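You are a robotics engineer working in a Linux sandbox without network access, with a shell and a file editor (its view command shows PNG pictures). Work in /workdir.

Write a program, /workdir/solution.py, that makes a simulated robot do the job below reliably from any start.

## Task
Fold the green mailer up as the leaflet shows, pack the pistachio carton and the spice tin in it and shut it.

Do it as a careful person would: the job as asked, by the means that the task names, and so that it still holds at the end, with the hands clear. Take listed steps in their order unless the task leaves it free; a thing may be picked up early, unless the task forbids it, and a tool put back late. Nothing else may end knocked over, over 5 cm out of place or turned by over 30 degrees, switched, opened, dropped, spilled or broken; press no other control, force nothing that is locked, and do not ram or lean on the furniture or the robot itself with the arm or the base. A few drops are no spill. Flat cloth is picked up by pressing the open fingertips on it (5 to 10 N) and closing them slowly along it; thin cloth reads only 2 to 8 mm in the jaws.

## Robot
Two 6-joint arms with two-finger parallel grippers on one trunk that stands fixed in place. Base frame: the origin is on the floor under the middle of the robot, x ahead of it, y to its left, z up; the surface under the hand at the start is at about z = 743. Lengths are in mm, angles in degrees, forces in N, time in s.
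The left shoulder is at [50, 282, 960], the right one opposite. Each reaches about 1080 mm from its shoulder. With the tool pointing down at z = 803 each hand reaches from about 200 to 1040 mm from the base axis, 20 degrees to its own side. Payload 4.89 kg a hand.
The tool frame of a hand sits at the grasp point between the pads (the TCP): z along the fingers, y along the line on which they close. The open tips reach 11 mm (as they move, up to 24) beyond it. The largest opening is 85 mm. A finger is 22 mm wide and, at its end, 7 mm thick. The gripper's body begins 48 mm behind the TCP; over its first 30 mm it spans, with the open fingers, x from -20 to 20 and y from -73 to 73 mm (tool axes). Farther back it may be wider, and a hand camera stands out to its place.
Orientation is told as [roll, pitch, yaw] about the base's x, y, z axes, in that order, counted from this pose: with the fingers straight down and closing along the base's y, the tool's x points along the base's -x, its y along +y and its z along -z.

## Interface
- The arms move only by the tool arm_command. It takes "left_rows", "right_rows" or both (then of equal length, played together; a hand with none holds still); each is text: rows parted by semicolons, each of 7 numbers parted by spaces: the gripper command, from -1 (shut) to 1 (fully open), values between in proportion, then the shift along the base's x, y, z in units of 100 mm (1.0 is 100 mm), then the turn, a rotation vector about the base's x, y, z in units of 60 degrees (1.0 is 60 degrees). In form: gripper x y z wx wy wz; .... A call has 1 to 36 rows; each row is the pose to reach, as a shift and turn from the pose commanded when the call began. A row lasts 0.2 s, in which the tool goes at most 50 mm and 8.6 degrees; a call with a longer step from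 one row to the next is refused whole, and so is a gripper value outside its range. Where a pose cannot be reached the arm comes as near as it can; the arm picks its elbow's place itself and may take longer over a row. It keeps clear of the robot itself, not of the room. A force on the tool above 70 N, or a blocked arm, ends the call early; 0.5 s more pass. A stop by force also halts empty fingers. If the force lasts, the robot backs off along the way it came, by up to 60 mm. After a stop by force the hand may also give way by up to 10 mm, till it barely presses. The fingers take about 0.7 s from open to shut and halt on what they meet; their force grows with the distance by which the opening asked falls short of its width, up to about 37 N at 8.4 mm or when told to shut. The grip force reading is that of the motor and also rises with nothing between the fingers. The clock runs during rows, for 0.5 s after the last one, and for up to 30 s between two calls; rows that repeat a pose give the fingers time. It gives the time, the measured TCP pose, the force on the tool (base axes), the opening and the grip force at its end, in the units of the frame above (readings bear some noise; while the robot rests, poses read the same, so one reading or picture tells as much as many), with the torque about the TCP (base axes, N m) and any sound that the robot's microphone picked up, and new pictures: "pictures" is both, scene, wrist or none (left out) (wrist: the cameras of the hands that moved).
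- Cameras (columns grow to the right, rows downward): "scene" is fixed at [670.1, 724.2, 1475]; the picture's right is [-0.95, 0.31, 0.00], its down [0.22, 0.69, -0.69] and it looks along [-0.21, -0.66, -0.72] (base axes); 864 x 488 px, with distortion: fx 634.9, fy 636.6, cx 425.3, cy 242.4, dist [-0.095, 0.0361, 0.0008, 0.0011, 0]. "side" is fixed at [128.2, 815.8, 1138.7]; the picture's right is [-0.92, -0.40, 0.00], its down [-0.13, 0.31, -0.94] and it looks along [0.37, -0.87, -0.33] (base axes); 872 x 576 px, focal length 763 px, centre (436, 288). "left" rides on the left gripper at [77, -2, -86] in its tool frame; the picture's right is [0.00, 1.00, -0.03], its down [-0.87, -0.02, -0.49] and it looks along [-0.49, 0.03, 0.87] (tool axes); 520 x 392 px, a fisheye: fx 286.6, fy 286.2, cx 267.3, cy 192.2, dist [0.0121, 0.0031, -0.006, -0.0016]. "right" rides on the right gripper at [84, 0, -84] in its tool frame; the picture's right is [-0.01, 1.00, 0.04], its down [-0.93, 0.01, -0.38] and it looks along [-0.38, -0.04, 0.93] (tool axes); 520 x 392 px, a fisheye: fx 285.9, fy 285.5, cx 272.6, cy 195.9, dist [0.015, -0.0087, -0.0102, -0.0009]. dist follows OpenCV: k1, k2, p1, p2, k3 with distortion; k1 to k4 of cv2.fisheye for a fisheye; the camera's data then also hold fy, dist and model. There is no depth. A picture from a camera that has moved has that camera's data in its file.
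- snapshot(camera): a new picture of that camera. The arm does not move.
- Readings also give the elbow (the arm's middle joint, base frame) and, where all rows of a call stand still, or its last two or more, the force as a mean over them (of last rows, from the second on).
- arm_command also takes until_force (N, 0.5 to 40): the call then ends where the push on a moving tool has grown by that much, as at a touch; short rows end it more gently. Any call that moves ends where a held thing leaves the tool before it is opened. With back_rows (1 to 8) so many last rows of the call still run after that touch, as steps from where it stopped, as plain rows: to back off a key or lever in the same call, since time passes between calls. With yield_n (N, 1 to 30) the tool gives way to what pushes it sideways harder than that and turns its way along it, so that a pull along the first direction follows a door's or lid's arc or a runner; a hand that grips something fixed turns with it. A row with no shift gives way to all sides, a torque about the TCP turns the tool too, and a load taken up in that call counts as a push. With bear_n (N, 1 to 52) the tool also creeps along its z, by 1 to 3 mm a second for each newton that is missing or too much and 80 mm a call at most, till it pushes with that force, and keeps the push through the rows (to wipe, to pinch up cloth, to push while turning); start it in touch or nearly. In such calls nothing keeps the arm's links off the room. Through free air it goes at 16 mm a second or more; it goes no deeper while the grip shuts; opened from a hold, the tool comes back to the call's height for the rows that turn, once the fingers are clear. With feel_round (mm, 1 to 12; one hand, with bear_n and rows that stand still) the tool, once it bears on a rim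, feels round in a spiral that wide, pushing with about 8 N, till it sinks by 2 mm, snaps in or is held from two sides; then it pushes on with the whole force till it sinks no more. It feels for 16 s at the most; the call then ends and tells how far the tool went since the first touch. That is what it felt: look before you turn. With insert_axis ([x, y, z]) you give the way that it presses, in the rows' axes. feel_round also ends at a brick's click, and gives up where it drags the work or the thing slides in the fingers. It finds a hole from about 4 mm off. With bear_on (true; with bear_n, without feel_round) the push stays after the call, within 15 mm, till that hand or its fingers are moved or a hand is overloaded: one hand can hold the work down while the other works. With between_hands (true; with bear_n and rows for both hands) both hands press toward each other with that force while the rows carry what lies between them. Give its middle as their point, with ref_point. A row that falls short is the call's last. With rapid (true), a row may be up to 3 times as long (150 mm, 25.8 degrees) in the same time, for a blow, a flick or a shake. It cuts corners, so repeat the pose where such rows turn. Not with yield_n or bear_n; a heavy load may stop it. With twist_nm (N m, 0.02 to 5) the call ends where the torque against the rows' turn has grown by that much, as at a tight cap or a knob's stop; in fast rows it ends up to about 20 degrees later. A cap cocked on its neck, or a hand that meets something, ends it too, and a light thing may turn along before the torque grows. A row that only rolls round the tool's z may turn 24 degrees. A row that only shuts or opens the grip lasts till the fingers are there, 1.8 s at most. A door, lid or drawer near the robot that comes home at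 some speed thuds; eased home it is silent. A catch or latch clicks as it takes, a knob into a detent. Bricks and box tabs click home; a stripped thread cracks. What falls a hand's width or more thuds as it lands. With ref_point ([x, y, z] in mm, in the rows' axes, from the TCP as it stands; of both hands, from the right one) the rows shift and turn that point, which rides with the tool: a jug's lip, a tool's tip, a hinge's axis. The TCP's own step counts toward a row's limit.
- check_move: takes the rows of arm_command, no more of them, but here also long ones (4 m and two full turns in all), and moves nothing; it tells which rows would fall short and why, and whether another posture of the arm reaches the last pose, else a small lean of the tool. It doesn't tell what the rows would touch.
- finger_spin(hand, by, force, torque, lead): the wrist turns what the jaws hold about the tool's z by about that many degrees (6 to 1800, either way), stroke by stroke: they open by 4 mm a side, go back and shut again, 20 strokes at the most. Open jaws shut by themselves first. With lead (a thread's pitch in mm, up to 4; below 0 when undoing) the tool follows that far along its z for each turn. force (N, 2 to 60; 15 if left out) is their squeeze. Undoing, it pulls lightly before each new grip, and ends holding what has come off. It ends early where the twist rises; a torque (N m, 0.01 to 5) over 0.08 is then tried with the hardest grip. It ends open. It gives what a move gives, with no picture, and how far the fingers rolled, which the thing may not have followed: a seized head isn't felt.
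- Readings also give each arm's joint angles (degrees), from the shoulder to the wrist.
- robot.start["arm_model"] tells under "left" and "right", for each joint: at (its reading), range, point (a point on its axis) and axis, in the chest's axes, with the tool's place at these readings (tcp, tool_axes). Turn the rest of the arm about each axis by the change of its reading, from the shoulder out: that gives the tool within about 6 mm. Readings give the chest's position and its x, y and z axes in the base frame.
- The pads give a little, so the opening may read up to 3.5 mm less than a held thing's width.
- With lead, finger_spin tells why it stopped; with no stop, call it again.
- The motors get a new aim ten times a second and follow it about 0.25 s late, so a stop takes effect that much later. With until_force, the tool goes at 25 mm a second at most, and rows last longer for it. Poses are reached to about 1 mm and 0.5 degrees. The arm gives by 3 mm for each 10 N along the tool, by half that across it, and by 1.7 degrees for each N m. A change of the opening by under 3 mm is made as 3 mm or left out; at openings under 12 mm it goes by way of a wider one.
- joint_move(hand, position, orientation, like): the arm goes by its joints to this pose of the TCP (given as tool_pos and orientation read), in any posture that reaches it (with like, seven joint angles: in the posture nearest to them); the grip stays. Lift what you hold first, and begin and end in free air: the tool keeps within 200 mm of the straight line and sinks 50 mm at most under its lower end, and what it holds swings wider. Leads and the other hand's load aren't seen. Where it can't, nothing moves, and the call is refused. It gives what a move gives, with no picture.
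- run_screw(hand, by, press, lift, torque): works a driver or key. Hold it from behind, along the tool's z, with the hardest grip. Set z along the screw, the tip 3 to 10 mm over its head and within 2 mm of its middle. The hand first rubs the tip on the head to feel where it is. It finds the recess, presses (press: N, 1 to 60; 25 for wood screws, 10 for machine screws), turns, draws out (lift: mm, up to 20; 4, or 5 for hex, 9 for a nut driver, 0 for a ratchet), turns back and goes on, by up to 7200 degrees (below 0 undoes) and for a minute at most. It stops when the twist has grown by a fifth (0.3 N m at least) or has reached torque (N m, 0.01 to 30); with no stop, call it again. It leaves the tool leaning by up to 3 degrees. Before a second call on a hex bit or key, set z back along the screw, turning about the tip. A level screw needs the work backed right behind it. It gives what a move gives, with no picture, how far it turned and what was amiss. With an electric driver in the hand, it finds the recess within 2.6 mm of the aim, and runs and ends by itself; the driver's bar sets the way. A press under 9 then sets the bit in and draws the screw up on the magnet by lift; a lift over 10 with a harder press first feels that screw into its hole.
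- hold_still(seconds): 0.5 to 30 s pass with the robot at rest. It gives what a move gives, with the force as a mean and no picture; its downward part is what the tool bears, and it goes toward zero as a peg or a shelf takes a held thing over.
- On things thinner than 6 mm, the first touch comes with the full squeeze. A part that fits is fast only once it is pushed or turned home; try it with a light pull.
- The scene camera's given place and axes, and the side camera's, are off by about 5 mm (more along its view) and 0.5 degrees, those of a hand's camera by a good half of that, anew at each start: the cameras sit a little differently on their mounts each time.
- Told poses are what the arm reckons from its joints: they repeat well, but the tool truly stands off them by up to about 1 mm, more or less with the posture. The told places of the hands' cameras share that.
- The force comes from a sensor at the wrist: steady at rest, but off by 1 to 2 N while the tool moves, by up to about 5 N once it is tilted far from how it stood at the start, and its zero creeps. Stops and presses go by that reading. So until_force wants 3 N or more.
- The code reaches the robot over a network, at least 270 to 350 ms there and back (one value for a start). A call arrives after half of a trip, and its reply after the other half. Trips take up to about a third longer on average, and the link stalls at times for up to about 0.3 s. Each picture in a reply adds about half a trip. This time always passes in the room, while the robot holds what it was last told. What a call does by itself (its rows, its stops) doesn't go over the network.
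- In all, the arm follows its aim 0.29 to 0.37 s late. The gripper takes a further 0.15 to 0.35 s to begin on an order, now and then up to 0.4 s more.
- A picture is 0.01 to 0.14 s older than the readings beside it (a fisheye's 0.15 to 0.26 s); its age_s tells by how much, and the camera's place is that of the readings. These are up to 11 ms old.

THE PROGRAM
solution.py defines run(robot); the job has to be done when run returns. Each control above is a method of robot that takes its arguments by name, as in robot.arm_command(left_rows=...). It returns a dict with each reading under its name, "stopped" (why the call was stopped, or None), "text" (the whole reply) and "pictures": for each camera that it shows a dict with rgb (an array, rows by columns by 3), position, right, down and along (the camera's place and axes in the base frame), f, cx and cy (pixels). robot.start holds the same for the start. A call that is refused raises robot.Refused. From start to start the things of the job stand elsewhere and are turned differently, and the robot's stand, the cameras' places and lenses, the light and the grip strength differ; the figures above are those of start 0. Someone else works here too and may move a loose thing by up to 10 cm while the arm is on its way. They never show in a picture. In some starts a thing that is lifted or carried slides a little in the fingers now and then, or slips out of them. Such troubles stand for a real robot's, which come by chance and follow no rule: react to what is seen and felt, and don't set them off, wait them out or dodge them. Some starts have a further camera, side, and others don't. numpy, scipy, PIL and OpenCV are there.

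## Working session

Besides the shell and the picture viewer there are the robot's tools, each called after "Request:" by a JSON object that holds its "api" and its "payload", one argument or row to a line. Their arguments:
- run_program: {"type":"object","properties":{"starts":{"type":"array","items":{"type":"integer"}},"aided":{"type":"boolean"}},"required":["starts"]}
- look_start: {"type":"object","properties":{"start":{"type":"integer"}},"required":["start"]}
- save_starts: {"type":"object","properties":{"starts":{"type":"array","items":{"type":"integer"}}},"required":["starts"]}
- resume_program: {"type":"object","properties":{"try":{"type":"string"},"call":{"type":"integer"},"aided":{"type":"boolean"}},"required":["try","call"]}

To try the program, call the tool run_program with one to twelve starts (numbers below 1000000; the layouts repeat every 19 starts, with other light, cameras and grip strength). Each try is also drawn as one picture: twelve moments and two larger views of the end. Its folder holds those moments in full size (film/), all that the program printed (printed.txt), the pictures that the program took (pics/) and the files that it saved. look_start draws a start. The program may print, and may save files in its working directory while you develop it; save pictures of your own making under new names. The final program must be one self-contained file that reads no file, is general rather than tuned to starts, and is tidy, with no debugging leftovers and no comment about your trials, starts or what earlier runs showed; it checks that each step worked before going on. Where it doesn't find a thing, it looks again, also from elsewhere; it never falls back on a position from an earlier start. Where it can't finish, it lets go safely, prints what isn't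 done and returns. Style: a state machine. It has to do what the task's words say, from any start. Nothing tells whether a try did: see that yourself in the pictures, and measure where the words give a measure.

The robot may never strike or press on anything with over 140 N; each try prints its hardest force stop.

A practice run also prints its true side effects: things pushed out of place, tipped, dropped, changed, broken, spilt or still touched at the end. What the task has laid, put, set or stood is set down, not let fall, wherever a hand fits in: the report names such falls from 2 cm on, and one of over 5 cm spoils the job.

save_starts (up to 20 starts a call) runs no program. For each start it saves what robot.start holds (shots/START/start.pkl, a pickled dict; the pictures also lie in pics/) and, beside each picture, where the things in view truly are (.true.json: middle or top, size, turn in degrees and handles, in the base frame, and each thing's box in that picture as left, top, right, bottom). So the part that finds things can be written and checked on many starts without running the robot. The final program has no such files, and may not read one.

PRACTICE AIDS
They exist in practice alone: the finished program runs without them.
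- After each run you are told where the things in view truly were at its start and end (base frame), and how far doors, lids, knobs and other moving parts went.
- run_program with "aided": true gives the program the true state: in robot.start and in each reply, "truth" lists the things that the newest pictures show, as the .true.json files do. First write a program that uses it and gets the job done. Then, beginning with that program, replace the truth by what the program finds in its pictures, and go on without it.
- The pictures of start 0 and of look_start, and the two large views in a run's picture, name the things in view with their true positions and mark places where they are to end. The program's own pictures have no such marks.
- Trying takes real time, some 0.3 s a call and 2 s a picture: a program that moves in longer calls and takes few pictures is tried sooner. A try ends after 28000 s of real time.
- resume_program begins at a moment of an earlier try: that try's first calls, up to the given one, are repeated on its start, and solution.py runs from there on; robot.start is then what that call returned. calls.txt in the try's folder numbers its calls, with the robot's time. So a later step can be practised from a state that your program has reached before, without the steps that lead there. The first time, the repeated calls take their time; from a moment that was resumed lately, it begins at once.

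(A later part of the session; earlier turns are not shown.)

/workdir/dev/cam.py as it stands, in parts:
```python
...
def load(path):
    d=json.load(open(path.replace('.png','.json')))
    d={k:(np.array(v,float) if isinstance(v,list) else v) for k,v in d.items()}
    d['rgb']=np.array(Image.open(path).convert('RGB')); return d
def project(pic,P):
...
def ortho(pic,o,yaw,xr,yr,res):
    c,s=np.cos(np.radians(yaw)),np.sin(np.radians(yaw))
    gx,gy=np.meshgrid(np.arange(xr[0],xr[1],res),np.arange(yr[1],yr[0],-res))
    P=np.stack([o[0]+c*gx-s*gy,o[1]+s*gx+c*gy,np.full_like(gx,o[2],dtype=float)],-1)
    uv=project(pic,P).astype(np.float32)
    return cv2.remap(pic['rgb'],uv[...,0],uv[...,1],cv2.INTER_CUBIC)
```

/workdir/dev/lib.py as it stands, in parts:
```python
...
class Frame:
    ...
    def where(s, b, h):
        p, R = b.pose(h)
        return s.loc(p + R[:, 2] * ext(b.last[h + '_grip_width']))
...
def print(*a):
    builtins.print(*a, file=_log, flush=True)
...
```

```bash
cd /workdir && d=$(./last); cut -c1-160 $d/log.txt
```

```text
   7.1 down         l p=[498.6   9.2 767.4] err=[ 2.9  0.6 10.7] rerr=0.1 F=[-3.3, 3.8, 34.2] T=[0.14, -0.52, -0.16] w=85.7 gf=1.2 q=[22 52  0 73 78 70 18]
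   ANG  F=0 B=0 Lid=-0 eFL=0 eFR=0 eBL=0 eBR=0 oL=0 tL=-0 oR=0 tR=0 iR=0 [484.0, 28.0, 751.0] -85.0 0
--- 0 0 55.5
down 11.2 F=0.0 [-0.4 -0.8  2. ] [-0.1 -0.   0.7] 0.0 [484.0, 28.0, 751.0] 0
edge 12.9 F=0.0 [  0.4 -11.5   5.6] [ 0.1 -4.3  0.7] 0.0 [484.0, 28.0, 751.0] 0
lift5 14.1 F=2.6 [-0.6 -9.6 -0.9] [ 0.1 -4.3 -1.5] 0.0 [484.0, 28.0, 751.0] 0
lift10 15.2 F=7.1 [-0.5 -9.7 -1.1] [ 0.2 -4.3 -1.5] 0.0 [484.0, 28.0, 751.0] 0
lift15 16.4 F=11.5 [ -1.1 -11.   -1.8] [ 0.1 -4.2 -1.8] 0.0 [484.0, 28.0, 751.0] 0
lift20 17.5 F=15.9 [ -1.5 -11.7  -1.4] [ 0.1 -4.3 -2. ] 0.0 [484.0, 28.0, 751.0] 0
lift30 18.7 F=25.9 [ -1.2 -11.5   0.7] [ 0.3 -4.3 -1. ] 0.0 [484.0, 28.0, 751.0] 0
lift40 19.8 F=36.3 [ -0.7 -11.2   2.7] [ 0.2 -4.   0.3] 0.0 [484.0, 28.0, 751.0] 0
  rel 22.4 F=13.1 [-0.3  0.8  0.5] [ 0.4 -0.2 -0. ] 0.0 [484.0, 28.0, 751.0] 0
under 26.5 F=20.2 [  1.4 -14.5   3. ] [ 0.2 -4.1  0.4] 0.0 [492.0, 28.0, 751.0] 0
push45 28.5 F=46.5 [ 0.2 -1.8 -4.7] [-0.  -0.8 -0.9] 0.0 [492.0, 28.0, 751.0] 0
   rel 30.3 F=20.9 [ 0.7  0.3 -0.5] [0.3 0.  0.2] 0.0 [492.0, 28.0, 751.0] 0
   +10s 41.1 F=20.9 [ 0.8  0.6 -0.5] [0.3 0.1 0.2] 0.0 [492.0, 28.0, 751.0] 0
push60 43.5 F=54.6 [  2.6 -11.4   8.5] [-0.3 -3.4  4.6] 0.0 [492.0, 28.0, 751.0] 0
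   rel 45.5 F=23.2 [ 0.5  0.6 -0.4] [ 0.3 -0.3  0.4] 0.0 [492.0, 28.0, 751.0] 0
   +10s 56.3 F=23.2 [ 0.7  0.1 -0.2] [ 0.2 -0.3  0.5] 0.0 [492.0, 28.0, 751.0] 0
push75 58.8 F=69.7 [ 0.4 -3.4 -1.5] [ 0.4 -0.5 -0.3] 0.0 [492.0, 28.0, 751.0] 0
   rel 61.0 F=33.6 [ 0.3  0.6 -0.3] [0.1 0.5 0.5] 0.0 [492.0, 28.0, 751.0] 0
   +10s 71.8 F=33.6 [ 0.3  0.3 -0.5] [0.1 0.3 0.6] 0.0 [492.0, 28.0, 751.0] 0
push90 74.5 F=81.3 [-0.8 -3.6  0.2] [-0.1 -0.8  0.6] 0.0 [492.0, 28.0, 751.0] 0
   rel 76.9 F=39.9 [ 0.5  0.4 -0.7] [ 0.  -0.1  0.4] 0.0 [492.0, 28.0, 751.0] 0
   +10s 87.7 F=39.9 [ 0.3  0.3 -0.5] [-0.   0.1  0.5] 0.0 [492.0, 28.0, 751.0] 0
push105 90.7 F=94.4 [-0.6 -3.7  0.6] [-0.1 -0.7  1. ] 0.0 [492.0, 28.0, 751.0] 0
   rel 93.2 F=47.2 [0.3 0.4 0.3] [ 0.3 -0.2  0.1] 0.0 [492.0, 28.0, 751.0] 0
   +10s 104.0 F=47.1 [ 0.7 -0.3 -0.2] [0.4 0.  0.2] 0.0 [492.0, 28.0, 751.0] 0
push120 107.2 F=107.3 [-1.2 -4.4  1.2] [-0.1 -1.2  1.2] 0.0 [492.0, 28.0, 751.0] 0
   rel 110.0 F=54.4 [ 0.1  0.4 -0.6] [0.2 0.2 0.1] 0.0 [492.0, 28.0, 751.0] 0
   +10s 120.8 F=54.4 [ 0.2  0.4 -0.9] [0.2 0.  0.3] 0.0 [491.0, 28.0, 751.0] 0
push135 124.1 F=124.3 [-1.6 -3.2  3.2] [-0.1 -0.   2. ] 0.0 [491.0, 28.0, 751.0] 0
   rel 127.1 F=64.0 [ 0.5  0.3 -0.5] [ 0.  -0.3  0. ] 0.0 [491.0, 28.0, 751.0] 0
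   +10s 137.9 F=64.0 [ 0.4  0.1 -0.2] [ 0.  -0.1  0.1] 0.0 [491.0, 28.0, 751.0] 0
push150 141.9 F=138.4 [-1.6 -8.3  5.3] [-0.2 -1.7  1.9] 0.0 [491.0, 28.0, 751.0] 0
   rel 145.5 F=73.8 [ 0.4 -0.1 -0.2] [-0.1 -0.5  0.2] 0.0 [491.0, 28.0, 751.0] 0
   +10s 156.3 F=73.8 [ 0.1 -0.3 -0.1] [-0.2 -0.4  0.3] 0.0 [491.0, 28.0, 751.0] 0
   +30s 187.1 F=73.8 [ 0.2 -0.2 -0.2] [-0.2 -0.4  0.3] 0.0 [491.0, 28.0, 751.0] 0
```

```bash
cd /workdir
python3 -c "
import sys; sys.path.insert(0,'dev')
from cam import *
T=[]
for i in range(19):
    t=[t for t in json.load(open(f'shots/{i}/pics/000_side.true.json'))['things']+json.load(open(f'shots/{i}/pics/000_scene.true.json'))['things'] if t['name']=='green mailer'][0]
    z=t['foot_top_z'][0]
    a,b=[ortho(load(f'shots/{i}/pics/000_{c}.png'),[0,0,z],-90,(-700,900),(100,1250),4) for c in ('scene','side')]
    im=np.where(a.sum(2,keepdims=True)>0,a,b).copy()
    for y in (420,-420): cv2.circle(im,(int((700-y)/4),int((1250-60)/4)),900//4,(255,255,255),1)
    cv2.line(im,(175,0),(175,300),(0,0,255),1); cv2.line(im,(0,187),(400,187),(0,0,255),1)
    cv2.putText(im,str(i),(5,20),0,.7,(255,0,255),2); T.append(im)
T.append(T[0]*0)
Image.fromarray(np.vstack([np.hstack(T[k:k+5]) for k in range(0,20,5)])).save('v/a.png')
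"
```

```text
(no output)
```

View /workdir/v/a.png

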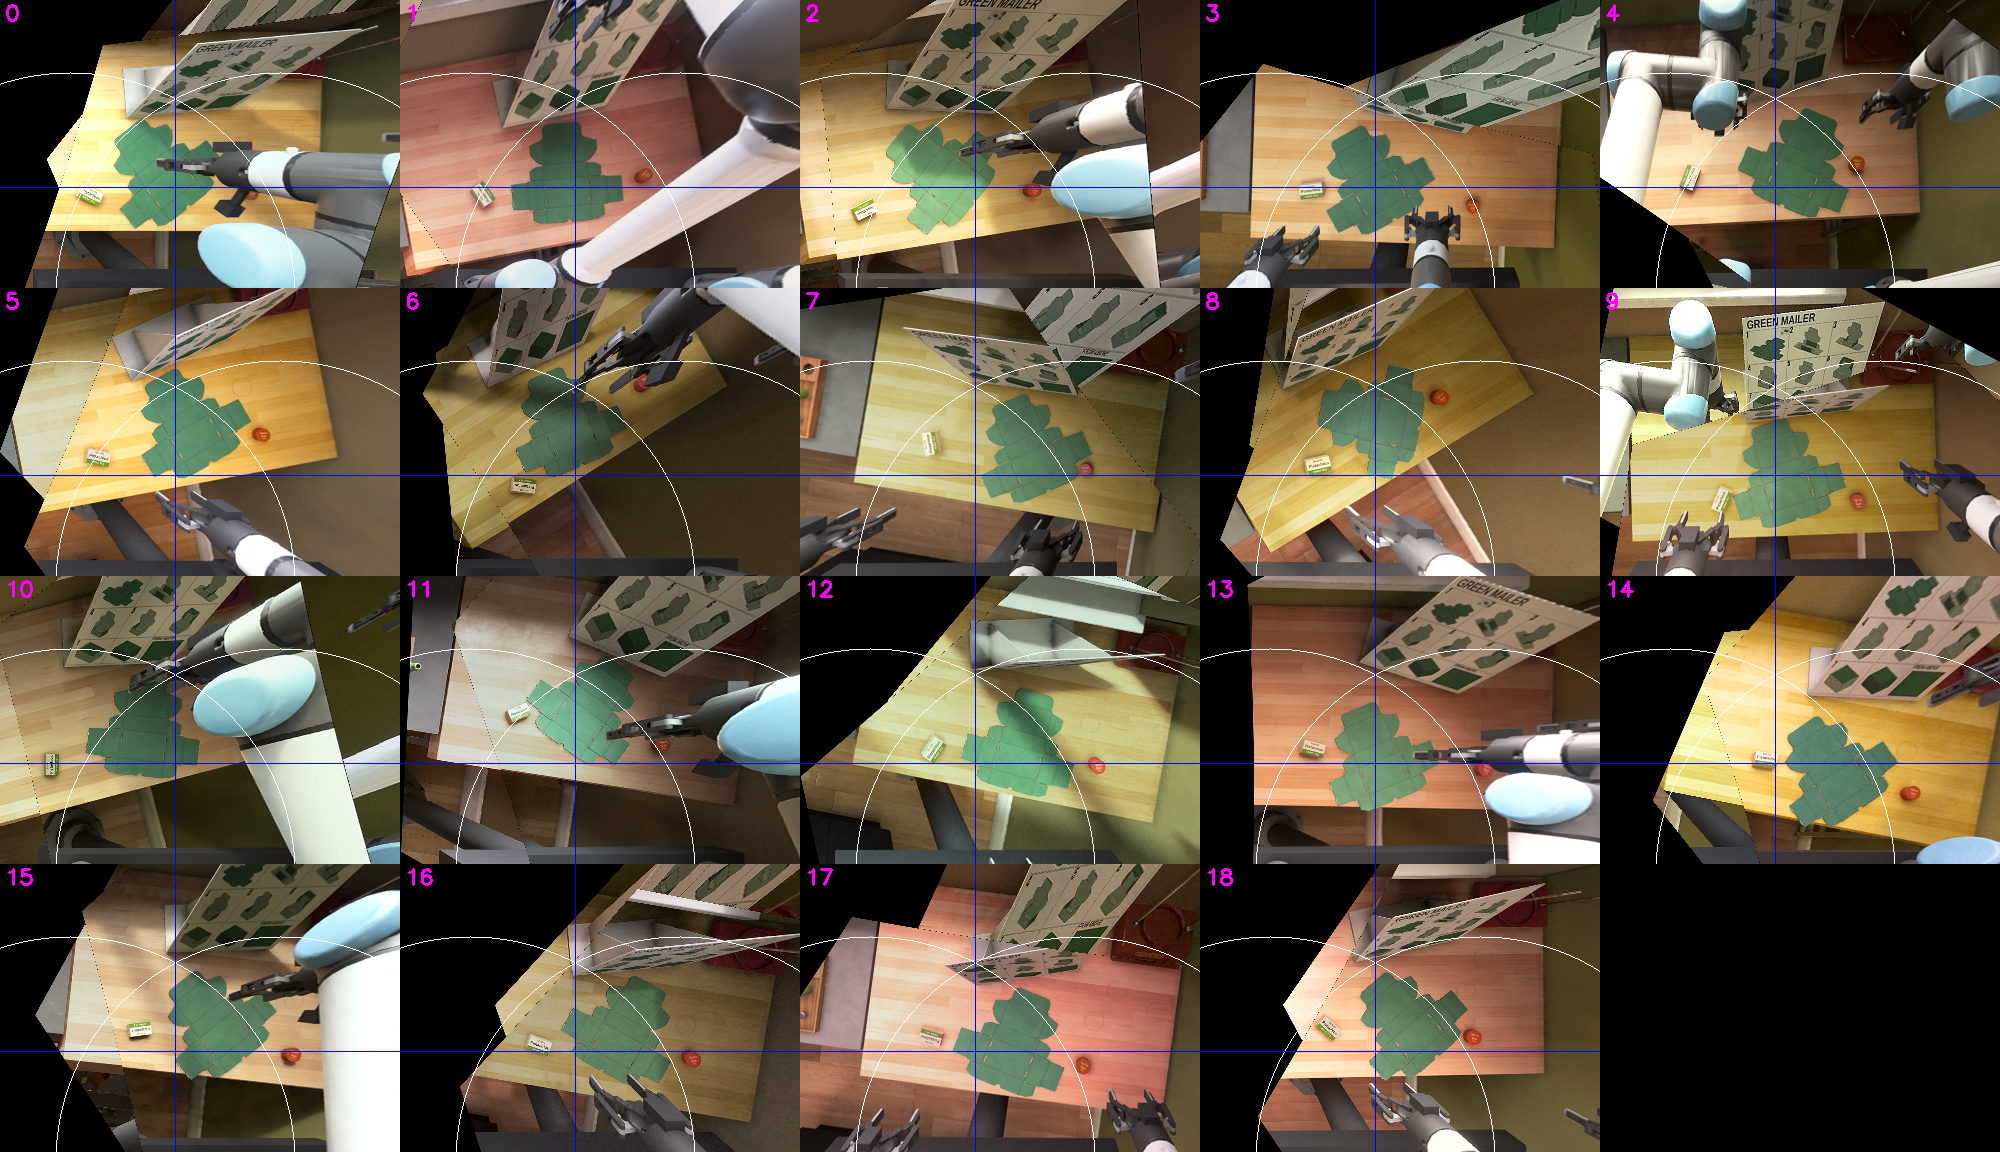

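```bash
cd /workdir && cat > dev/geo.py <<'EOF'
"""Geometric models for offline clearance checks."""
import numpy as np, cv2
from scipy.spatial.transform import Rotation as Rot
X,Y,Z=np.eye(3)
def rot(a,d):
    a=np.asarray(a,float); return Rot.from_rotvec(a/np.linalg.norm(a)*np.radians(d)).as_matrix()
def ext(g): return 11+np.sqrt(57.5**2-(37-(85.4-g)/2)**2)-44
def link(name,a,b,hx,ht,pad=0):
    a=np.array(a,float); b=np.array(b,float); z=(b-a)/np.linalg.norm(b-a); x=X if abs(z[0])<.1 else Y; y=np.cross(z,x)
    return (name,(a+b)/2,np.c_[x,y,z],np.array([hx,ht,np.linalg.norm(b-a)/2+pad]),'box')
def gripper(g,cam=(82,0,-85)):
    e=ext(g); P=[]; I=np.eye(3); b=-138.4
    for s in (1,-1):
        n='+' if s>0 else '-'
        P.append(('pad'+n,np.array([0,s*(g/2+3.3),e-18.75]),I,np.array([11,3.3,18.75]),'box'))
        P.append(('plate'+n,np.array([0,s*(g/2+9.5),e-26]),I,np.array([7.5,3.2,19.5]),'box'))
        j1=np.array([0,s*(g/2+7.5),e-44.5]); j2=np.array([0,s*(g/2+25.5),e-51])
        P.append(link('foll'+n,j1,j2,13.5,6,4))
        P.append(link('knuck'+n,j1,[0,s*13.2,b+60.9],19.5,6,5))
        o=np.array([30.6,b+54.9]); t=np.array([abs(j2[1]),j2[2]]); r1,r2=32.1,50; d=np.linalg.norm(t-o); a=(r1*r1-r2*r2+d*d)/2/d; h=np.sqrt(r1*r1-a*a); u=(t-o)/d
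        k=o+a*u+h*np.array([u[1],-u[0]]); j3=np.array([0,s*k[0],k[1]])
        P.append(link('coupl'+n,j2,j3,13.5,6,4))
        P.append(link('driv'+n,[0,s*o[0],o[1]],j3,6,6))
    P.append(('palm',np.array([0,0,b+55]),I,np.array([17,26,20]),'box'))
    P.append(('base',np.array([0,0,b+40]),I,np.array([27,40,16]),'box'))
    P.append(('neck',np.array([0,0,b-10]),I,np.array([38,38,38]),'cyl'))
    P.append(('wrist',np.array([0,0,-242]),I,np.array([42,42,58]),'cyl'))
    c=np.array(cam,float); Rc=rot(Y,-25)
    P.append(('cam',c-Rc[:,2]*13,Rc,np.array([13,22,13]),'box'))
    P.append(link('brack',c-Rc[:,2]*20,[30,0,-128],10,4))
    P.append(('conn',np.array([-52,0,-112]),I,np.array([14,20,26]),'box'))
    return P
def mir(p): return [(-x,y) for x,y in p]
def miry(p): return [(x,-y) for x,y in p]
def rect(a,b,c,d): return [(a,c),(b,c),(b,d),(a,d)]
EAR=[(90,59.5),(140,59.5),(142,62),(142,100),(118,113),(90,115)]
WING=[(82,121),(92,123),(104,129),(118,142),(128,156),(135,168),(135,202),(82,221)]
INNER=[(161.1,-54),(221,-51),(221,51),(161.1,54)]
FLAP=[(77.5,227),(77.5,263),(75,273),(68,281),(58,283)]
PANELS={'floor':(None,None,None,rect(-93.2,93.2,-56.5,56.5)),
 'F':('floor',(0,-56.5),-X,rect(-90,90,-117,-56.5)),'B':('floor',(0,56.5),X,rect(-90,90,56.5,117.6)),
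 'Lid':('B',(0,117.6),X,rect(-82,82,117.6,227)),'T':('Lid',(0,227),X,FLAP+mir(FLAP)[::-1])}
for n,s,f in (('R',1,lambda p:p),('L',-1,mir)):
    PANELS.update({'eF'+n:('F',(90*s,0),-s*Y,f(miry(EAR))),'eB'+n:('B',(90*s,0),-s*Y,f(EAR)),'W'+n:('Lid',(82*s,0),-s*Y,f(WING)),
     'o'+n:('floor',(93.2*s,0),-s*Y,f(rect(93.2,154.3,-58,58))),'t'+n:('o'+n,(154.3*s,0),-s*Y,f(rect(154.3,161.1,-54,54))),'i'+n:('t'+n,(161.1*s,0),-s*Y,f(INNER))})
def frames(A):
    T={}
    for n,(par,pv,ax,poly) in PANELS.items():
        if par is None: T[n]=(np.eye(3),np.zeros(3)); continue
        R=rot(ax,A.get(n) or 0); c=np.array([*pv,1.5]); Rp,tp=T[par]
        T[n]=(Rp@R,Rp@(c-R@c)+tp)
    return T
def polys(A):
    T=frames(A); return {n:np.array([(*p,1.5) for p in PANELS[n][3]])@T[n][0].T+T[n][1] for n in T}
SAMP={}
for n,(_,_,_,poly) in PANELS.items():
    p=np.array(poly,np.float32); lo,hi=p.min(0),p.max(0)
    q=[(x,y) for x in np.arange(lo[0],hi[0],3) for y in np.arange(lo[1],hi[1],3) if cv2.pointPolygonTest(p,(float(x),float(y)),False)>0]
    for a,b in zip(p,np.roll(p,-1,0)): q+=list(np.linspace(a,b,int(np.linalg.norm(b-a)/2)+2))
    SAMP[n]=np.c_[np.array(q),np.full(len(q),1.5)]
def sdf(part,P):
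    _,c,R,h,kind=part; q=(P-c)@R
    d=np.abs(q)-h if kind=='box' else np.stack([np.hypot(q[:,0],q[:,1])-h[0],np.abs(q[:,2])-h[2]],1)
    return np.linalg.norm(np.maximum(d,0),axis=1)+np.minimum(d.max(1),0)
def place(parts,p,R): return [(n,p+R@c,R@Q,h,k) for n,c,Q,h,k in parts]
def faces(part):
    _,c,R,h,kind=part
    ring=np.array([(1,1),(-1,1),(-1,-1),(1,-1)],float) if kind=='box' else np.array([(np.cos(a),np.sin(a)) for a in np.arange(12)*np.pi/6])
    top=np.c_[ring,np.ones(len(ring))]*h@R.T+c; bot=np.c_[ring,-np.ones(len(ring))]*h@R.T+c
    return [top,bot]+[np.array([top[i-1],top[i],bot[i],bot[i-1]]) for i in range(len(ring))]
def surf(part):
    return np.vstack([np.linspace(f[i-1],f[i],5) for f in faces(part) for i in range(len(f))])
def near(A,p,R,g,lim=3):
    T=frames(A); out=[]; parts=place(gripper(g),p,R)
    for n in T:
        P=SAMP[n]@T[n][0].T+T[n][1]
        d=[(sdf(q,P).min()-1.5,q[0]) for q in parts]
        out+=['%s/%s:%.0f'%(k,n,v) for v,k in sorted(d)[:2] if v<lim]
    d=min((min(f[:,2].min() for f in faces(q)),q[0]) for q in parts)
    if d[0]<lim: out.append('%s/table:%.0f'%(d[1],d[0]))
    return out
def between(a,b):
    A=place(gripper(a[2]),a[0],a[1]); B=place(gripper(b[2]),b[0],b[1]); S=[(q[0],surf(q)) for q in A]
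    P=np.vstack([s for _,s in S]); N=sum([[n]*len(s) for n,s in S],[])
    r=[]
    for q in B:
        d=sdf(q,P); i=d.argmin(); r.append((round(d[i]),N[i],q[0]))
    return min(r)
def draw(A,hands,az,el,size=420,scale=1.0,centre=(0,0,90),text=''):
    V=rot(Z,az)@rot(Y,-el); eye,rt,up=V[:,0],V[:,1],V[:,2]
    im=np.full((size,size,3),245,np.uint8); zb=np.full((size,size),-1e9); F=[]
    for n,p in polys(A).items(): F.append((p,(90,190,110) if n[0] not in 'eWT' else (170,200,90)))
    for (p,R,g),col in zip(hands,((120,130,230),(230,130,120))):
        for q in place(gripper(g),p,R): F+=[(f,col) for f in faces(q)]
    gx,gy=np.meshgrid(np.arange(size),np.arange(size))
    for f,col in F:
        q=np.c_[(f-centre)@rt*scale+size/2,size/2-(f-centre)@up*scale,(f-centre)@eye*scale]
        n=np.cross(q[1]-q[0],q[len(q)//2]-q[0]); n/=np.linalg.norm(n)+1e-9
        m=np.zeros((size,size),np.uint8); pts=np.round(q[:,:2]).astype(np.int32); cv2.fillPoly(m,[pts],1); cv2.polylines(m,[pts],True,2,1)
        i=np.nonzero(m); d=np.clip(q[0,2]-(n[0]*(i[1]-q[0,0])+n[1]*(i[0]-q[0,1]))/(n[2] if abs(n[2])>1e-4 else 1e-4),q[:,2].min(),q[:,2].max())
        k=d>zb[i]-.3; j=(i[0][k],i[1][k]); zb[j]=d[k]
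        im[j]=np.where((m[j]==2)[:,None],np.array(col)*.3,np.array(col)*(.6+.4*abs(n[2])))
    cv2.putText(im,text,(3,12),0,.4,(0,0,0)); return im
EOF
python3 -c "
import sys; sys.path.insert(0,'dev')
from cam import *; from geo import *
out=[]
for n,yaw,g,z in ((58,4.65,0,894),(60,94.65,0,893.9),(63,94.65,30,894),(66,94.65,85,881)):
    pic=load(f'runs/005_start1/pics/{n:03d}_left.png'); im=cv2.resize((255*(pic['rgb']/255)**.55).astype(np.uint8),None,fx=3,fy=3,interpolation=cv2.INTER_CUBIC)
    for q in place(gripper(g),np.array([499.5,-171.5,z]),rot(Z,yaw)@np.diag([-1.,1,-1])):
        if q[0] in('wrist','neck'): continue
        h=cv2.convexHull((project(pic,np.vstack(faces(q)))*3+1).astype(np.int32)); cv2.polylines(im,[h],True,(255,255,0),1)
    out.append(im[500:,420:1250])
Image.fromarray(np.vstack([np.hstack(out[:2]),np.hstack(out[2:])])).save('v/a.png')
import pickle
out=[]
for i,c in ((0,'scene'),(0,'side'),(2,'scene'),(6,'scene')):
    s=pickle.load(open(f'shots/{i}/start.pkl','rb')); pic=s['pictures'][c]; im=cv2.resize((255*(pic['rgb']/255)**.6).astype(np.uint8),None,fx=2,fy=2,interpolation=cv2.INTER_CUBIC)
    p=np.array(s['left_tool_pos']); R=np.diag([-1.,1,-1]); cam=R.T@(s['pictures']['left']['position']-p)
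    for q in place(gripper(85,cam),p,R):
        if q[0][-1] in '+-': continue
        h=cv2.convexHull((project(pic,np.vstack(faces(q)))*2).astype(np.int32)); cv2.polylines(im,[h],True,(255,0,0),1)
    u=int(project(pic,p+[0,0,100])[0]*2); out.append(im[:560,u-180:u+280])
Image.fromarray(np.hstack(out)).save('v/b.png')
for i in range(0,19,2):
    s=pickle.load(open(f'shots/{i}/start.pkl','rb'))
    print([((R.T@(s['pictures'][h]['position']-s[h+'_tool_pos'])).round(),s['pictures'][h]['along'].round(2)[0],s['pictures'][h]['f'],s['pictures'][h].get('model')) for h in ('left','right')].__repr__().replace('np.float64','').replace('array',''))
"
```

```text
[(([ 77.,  -2., -86.]), (0.49), 286.6, 'fisheye'), (([ 84.,   0., -83.]), (0.38), 285.9, 'fisheye')]
[(([ 83.,  -3., -84.]), (0.49), 266.8, 'fisheye'), (([ 82.,  -3., -84.]), (0.48), 273.0, 'fisheye')]
[(([ 85.,   1., -87.]), (0.46), 267.3, 'fisheye'), (([ 74.,  -1., -80.]), (0.45), 268.8, 'fisheye')]
[(([ 74.,  -1., -82.]), (0.5), 259.9, 'fisheye'), (([ 80.,  -5., -82.]), (0.49), 283.1, 'fisheye')]
[(([ 75.,   5., -81.]), (0.51), 287.5, 'fisheye'), (([ 82.,  -0., -80.]), (0.45), 269.0, 'fisheye')]
[(([ 82.,   1., -81.]), (0.42), 275.0, 'fisheye'), (([ 76.,   6., -83.]), (0.42), 281.2, 'fisheye')]
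[(([ 78.,   3., -85.]), (0.43), 265.9, 'fisheye'), (([ 80.,   4., -79.]), (0.49), 255.4, 'fisheye')]
[(([ 76.,   5., -82.]), (0.47), 281.5, 'fisheye'), (([ 82.,   2., -82.]), (0.49), 269.6, 'fisheye')]
[(([ 73.,  -5., -80.]), (0.41), 258.8, 'fisheye'), (([ 83.,   4., -85.]), (0.42), 271.5, 'fisheye')]
[(([ 78.,   3., -82.]), (0.4), 260.0, 'fisheye'), (([ 79.,   4., -82.]), (0.46), 268.8, 'fisheye')]
```

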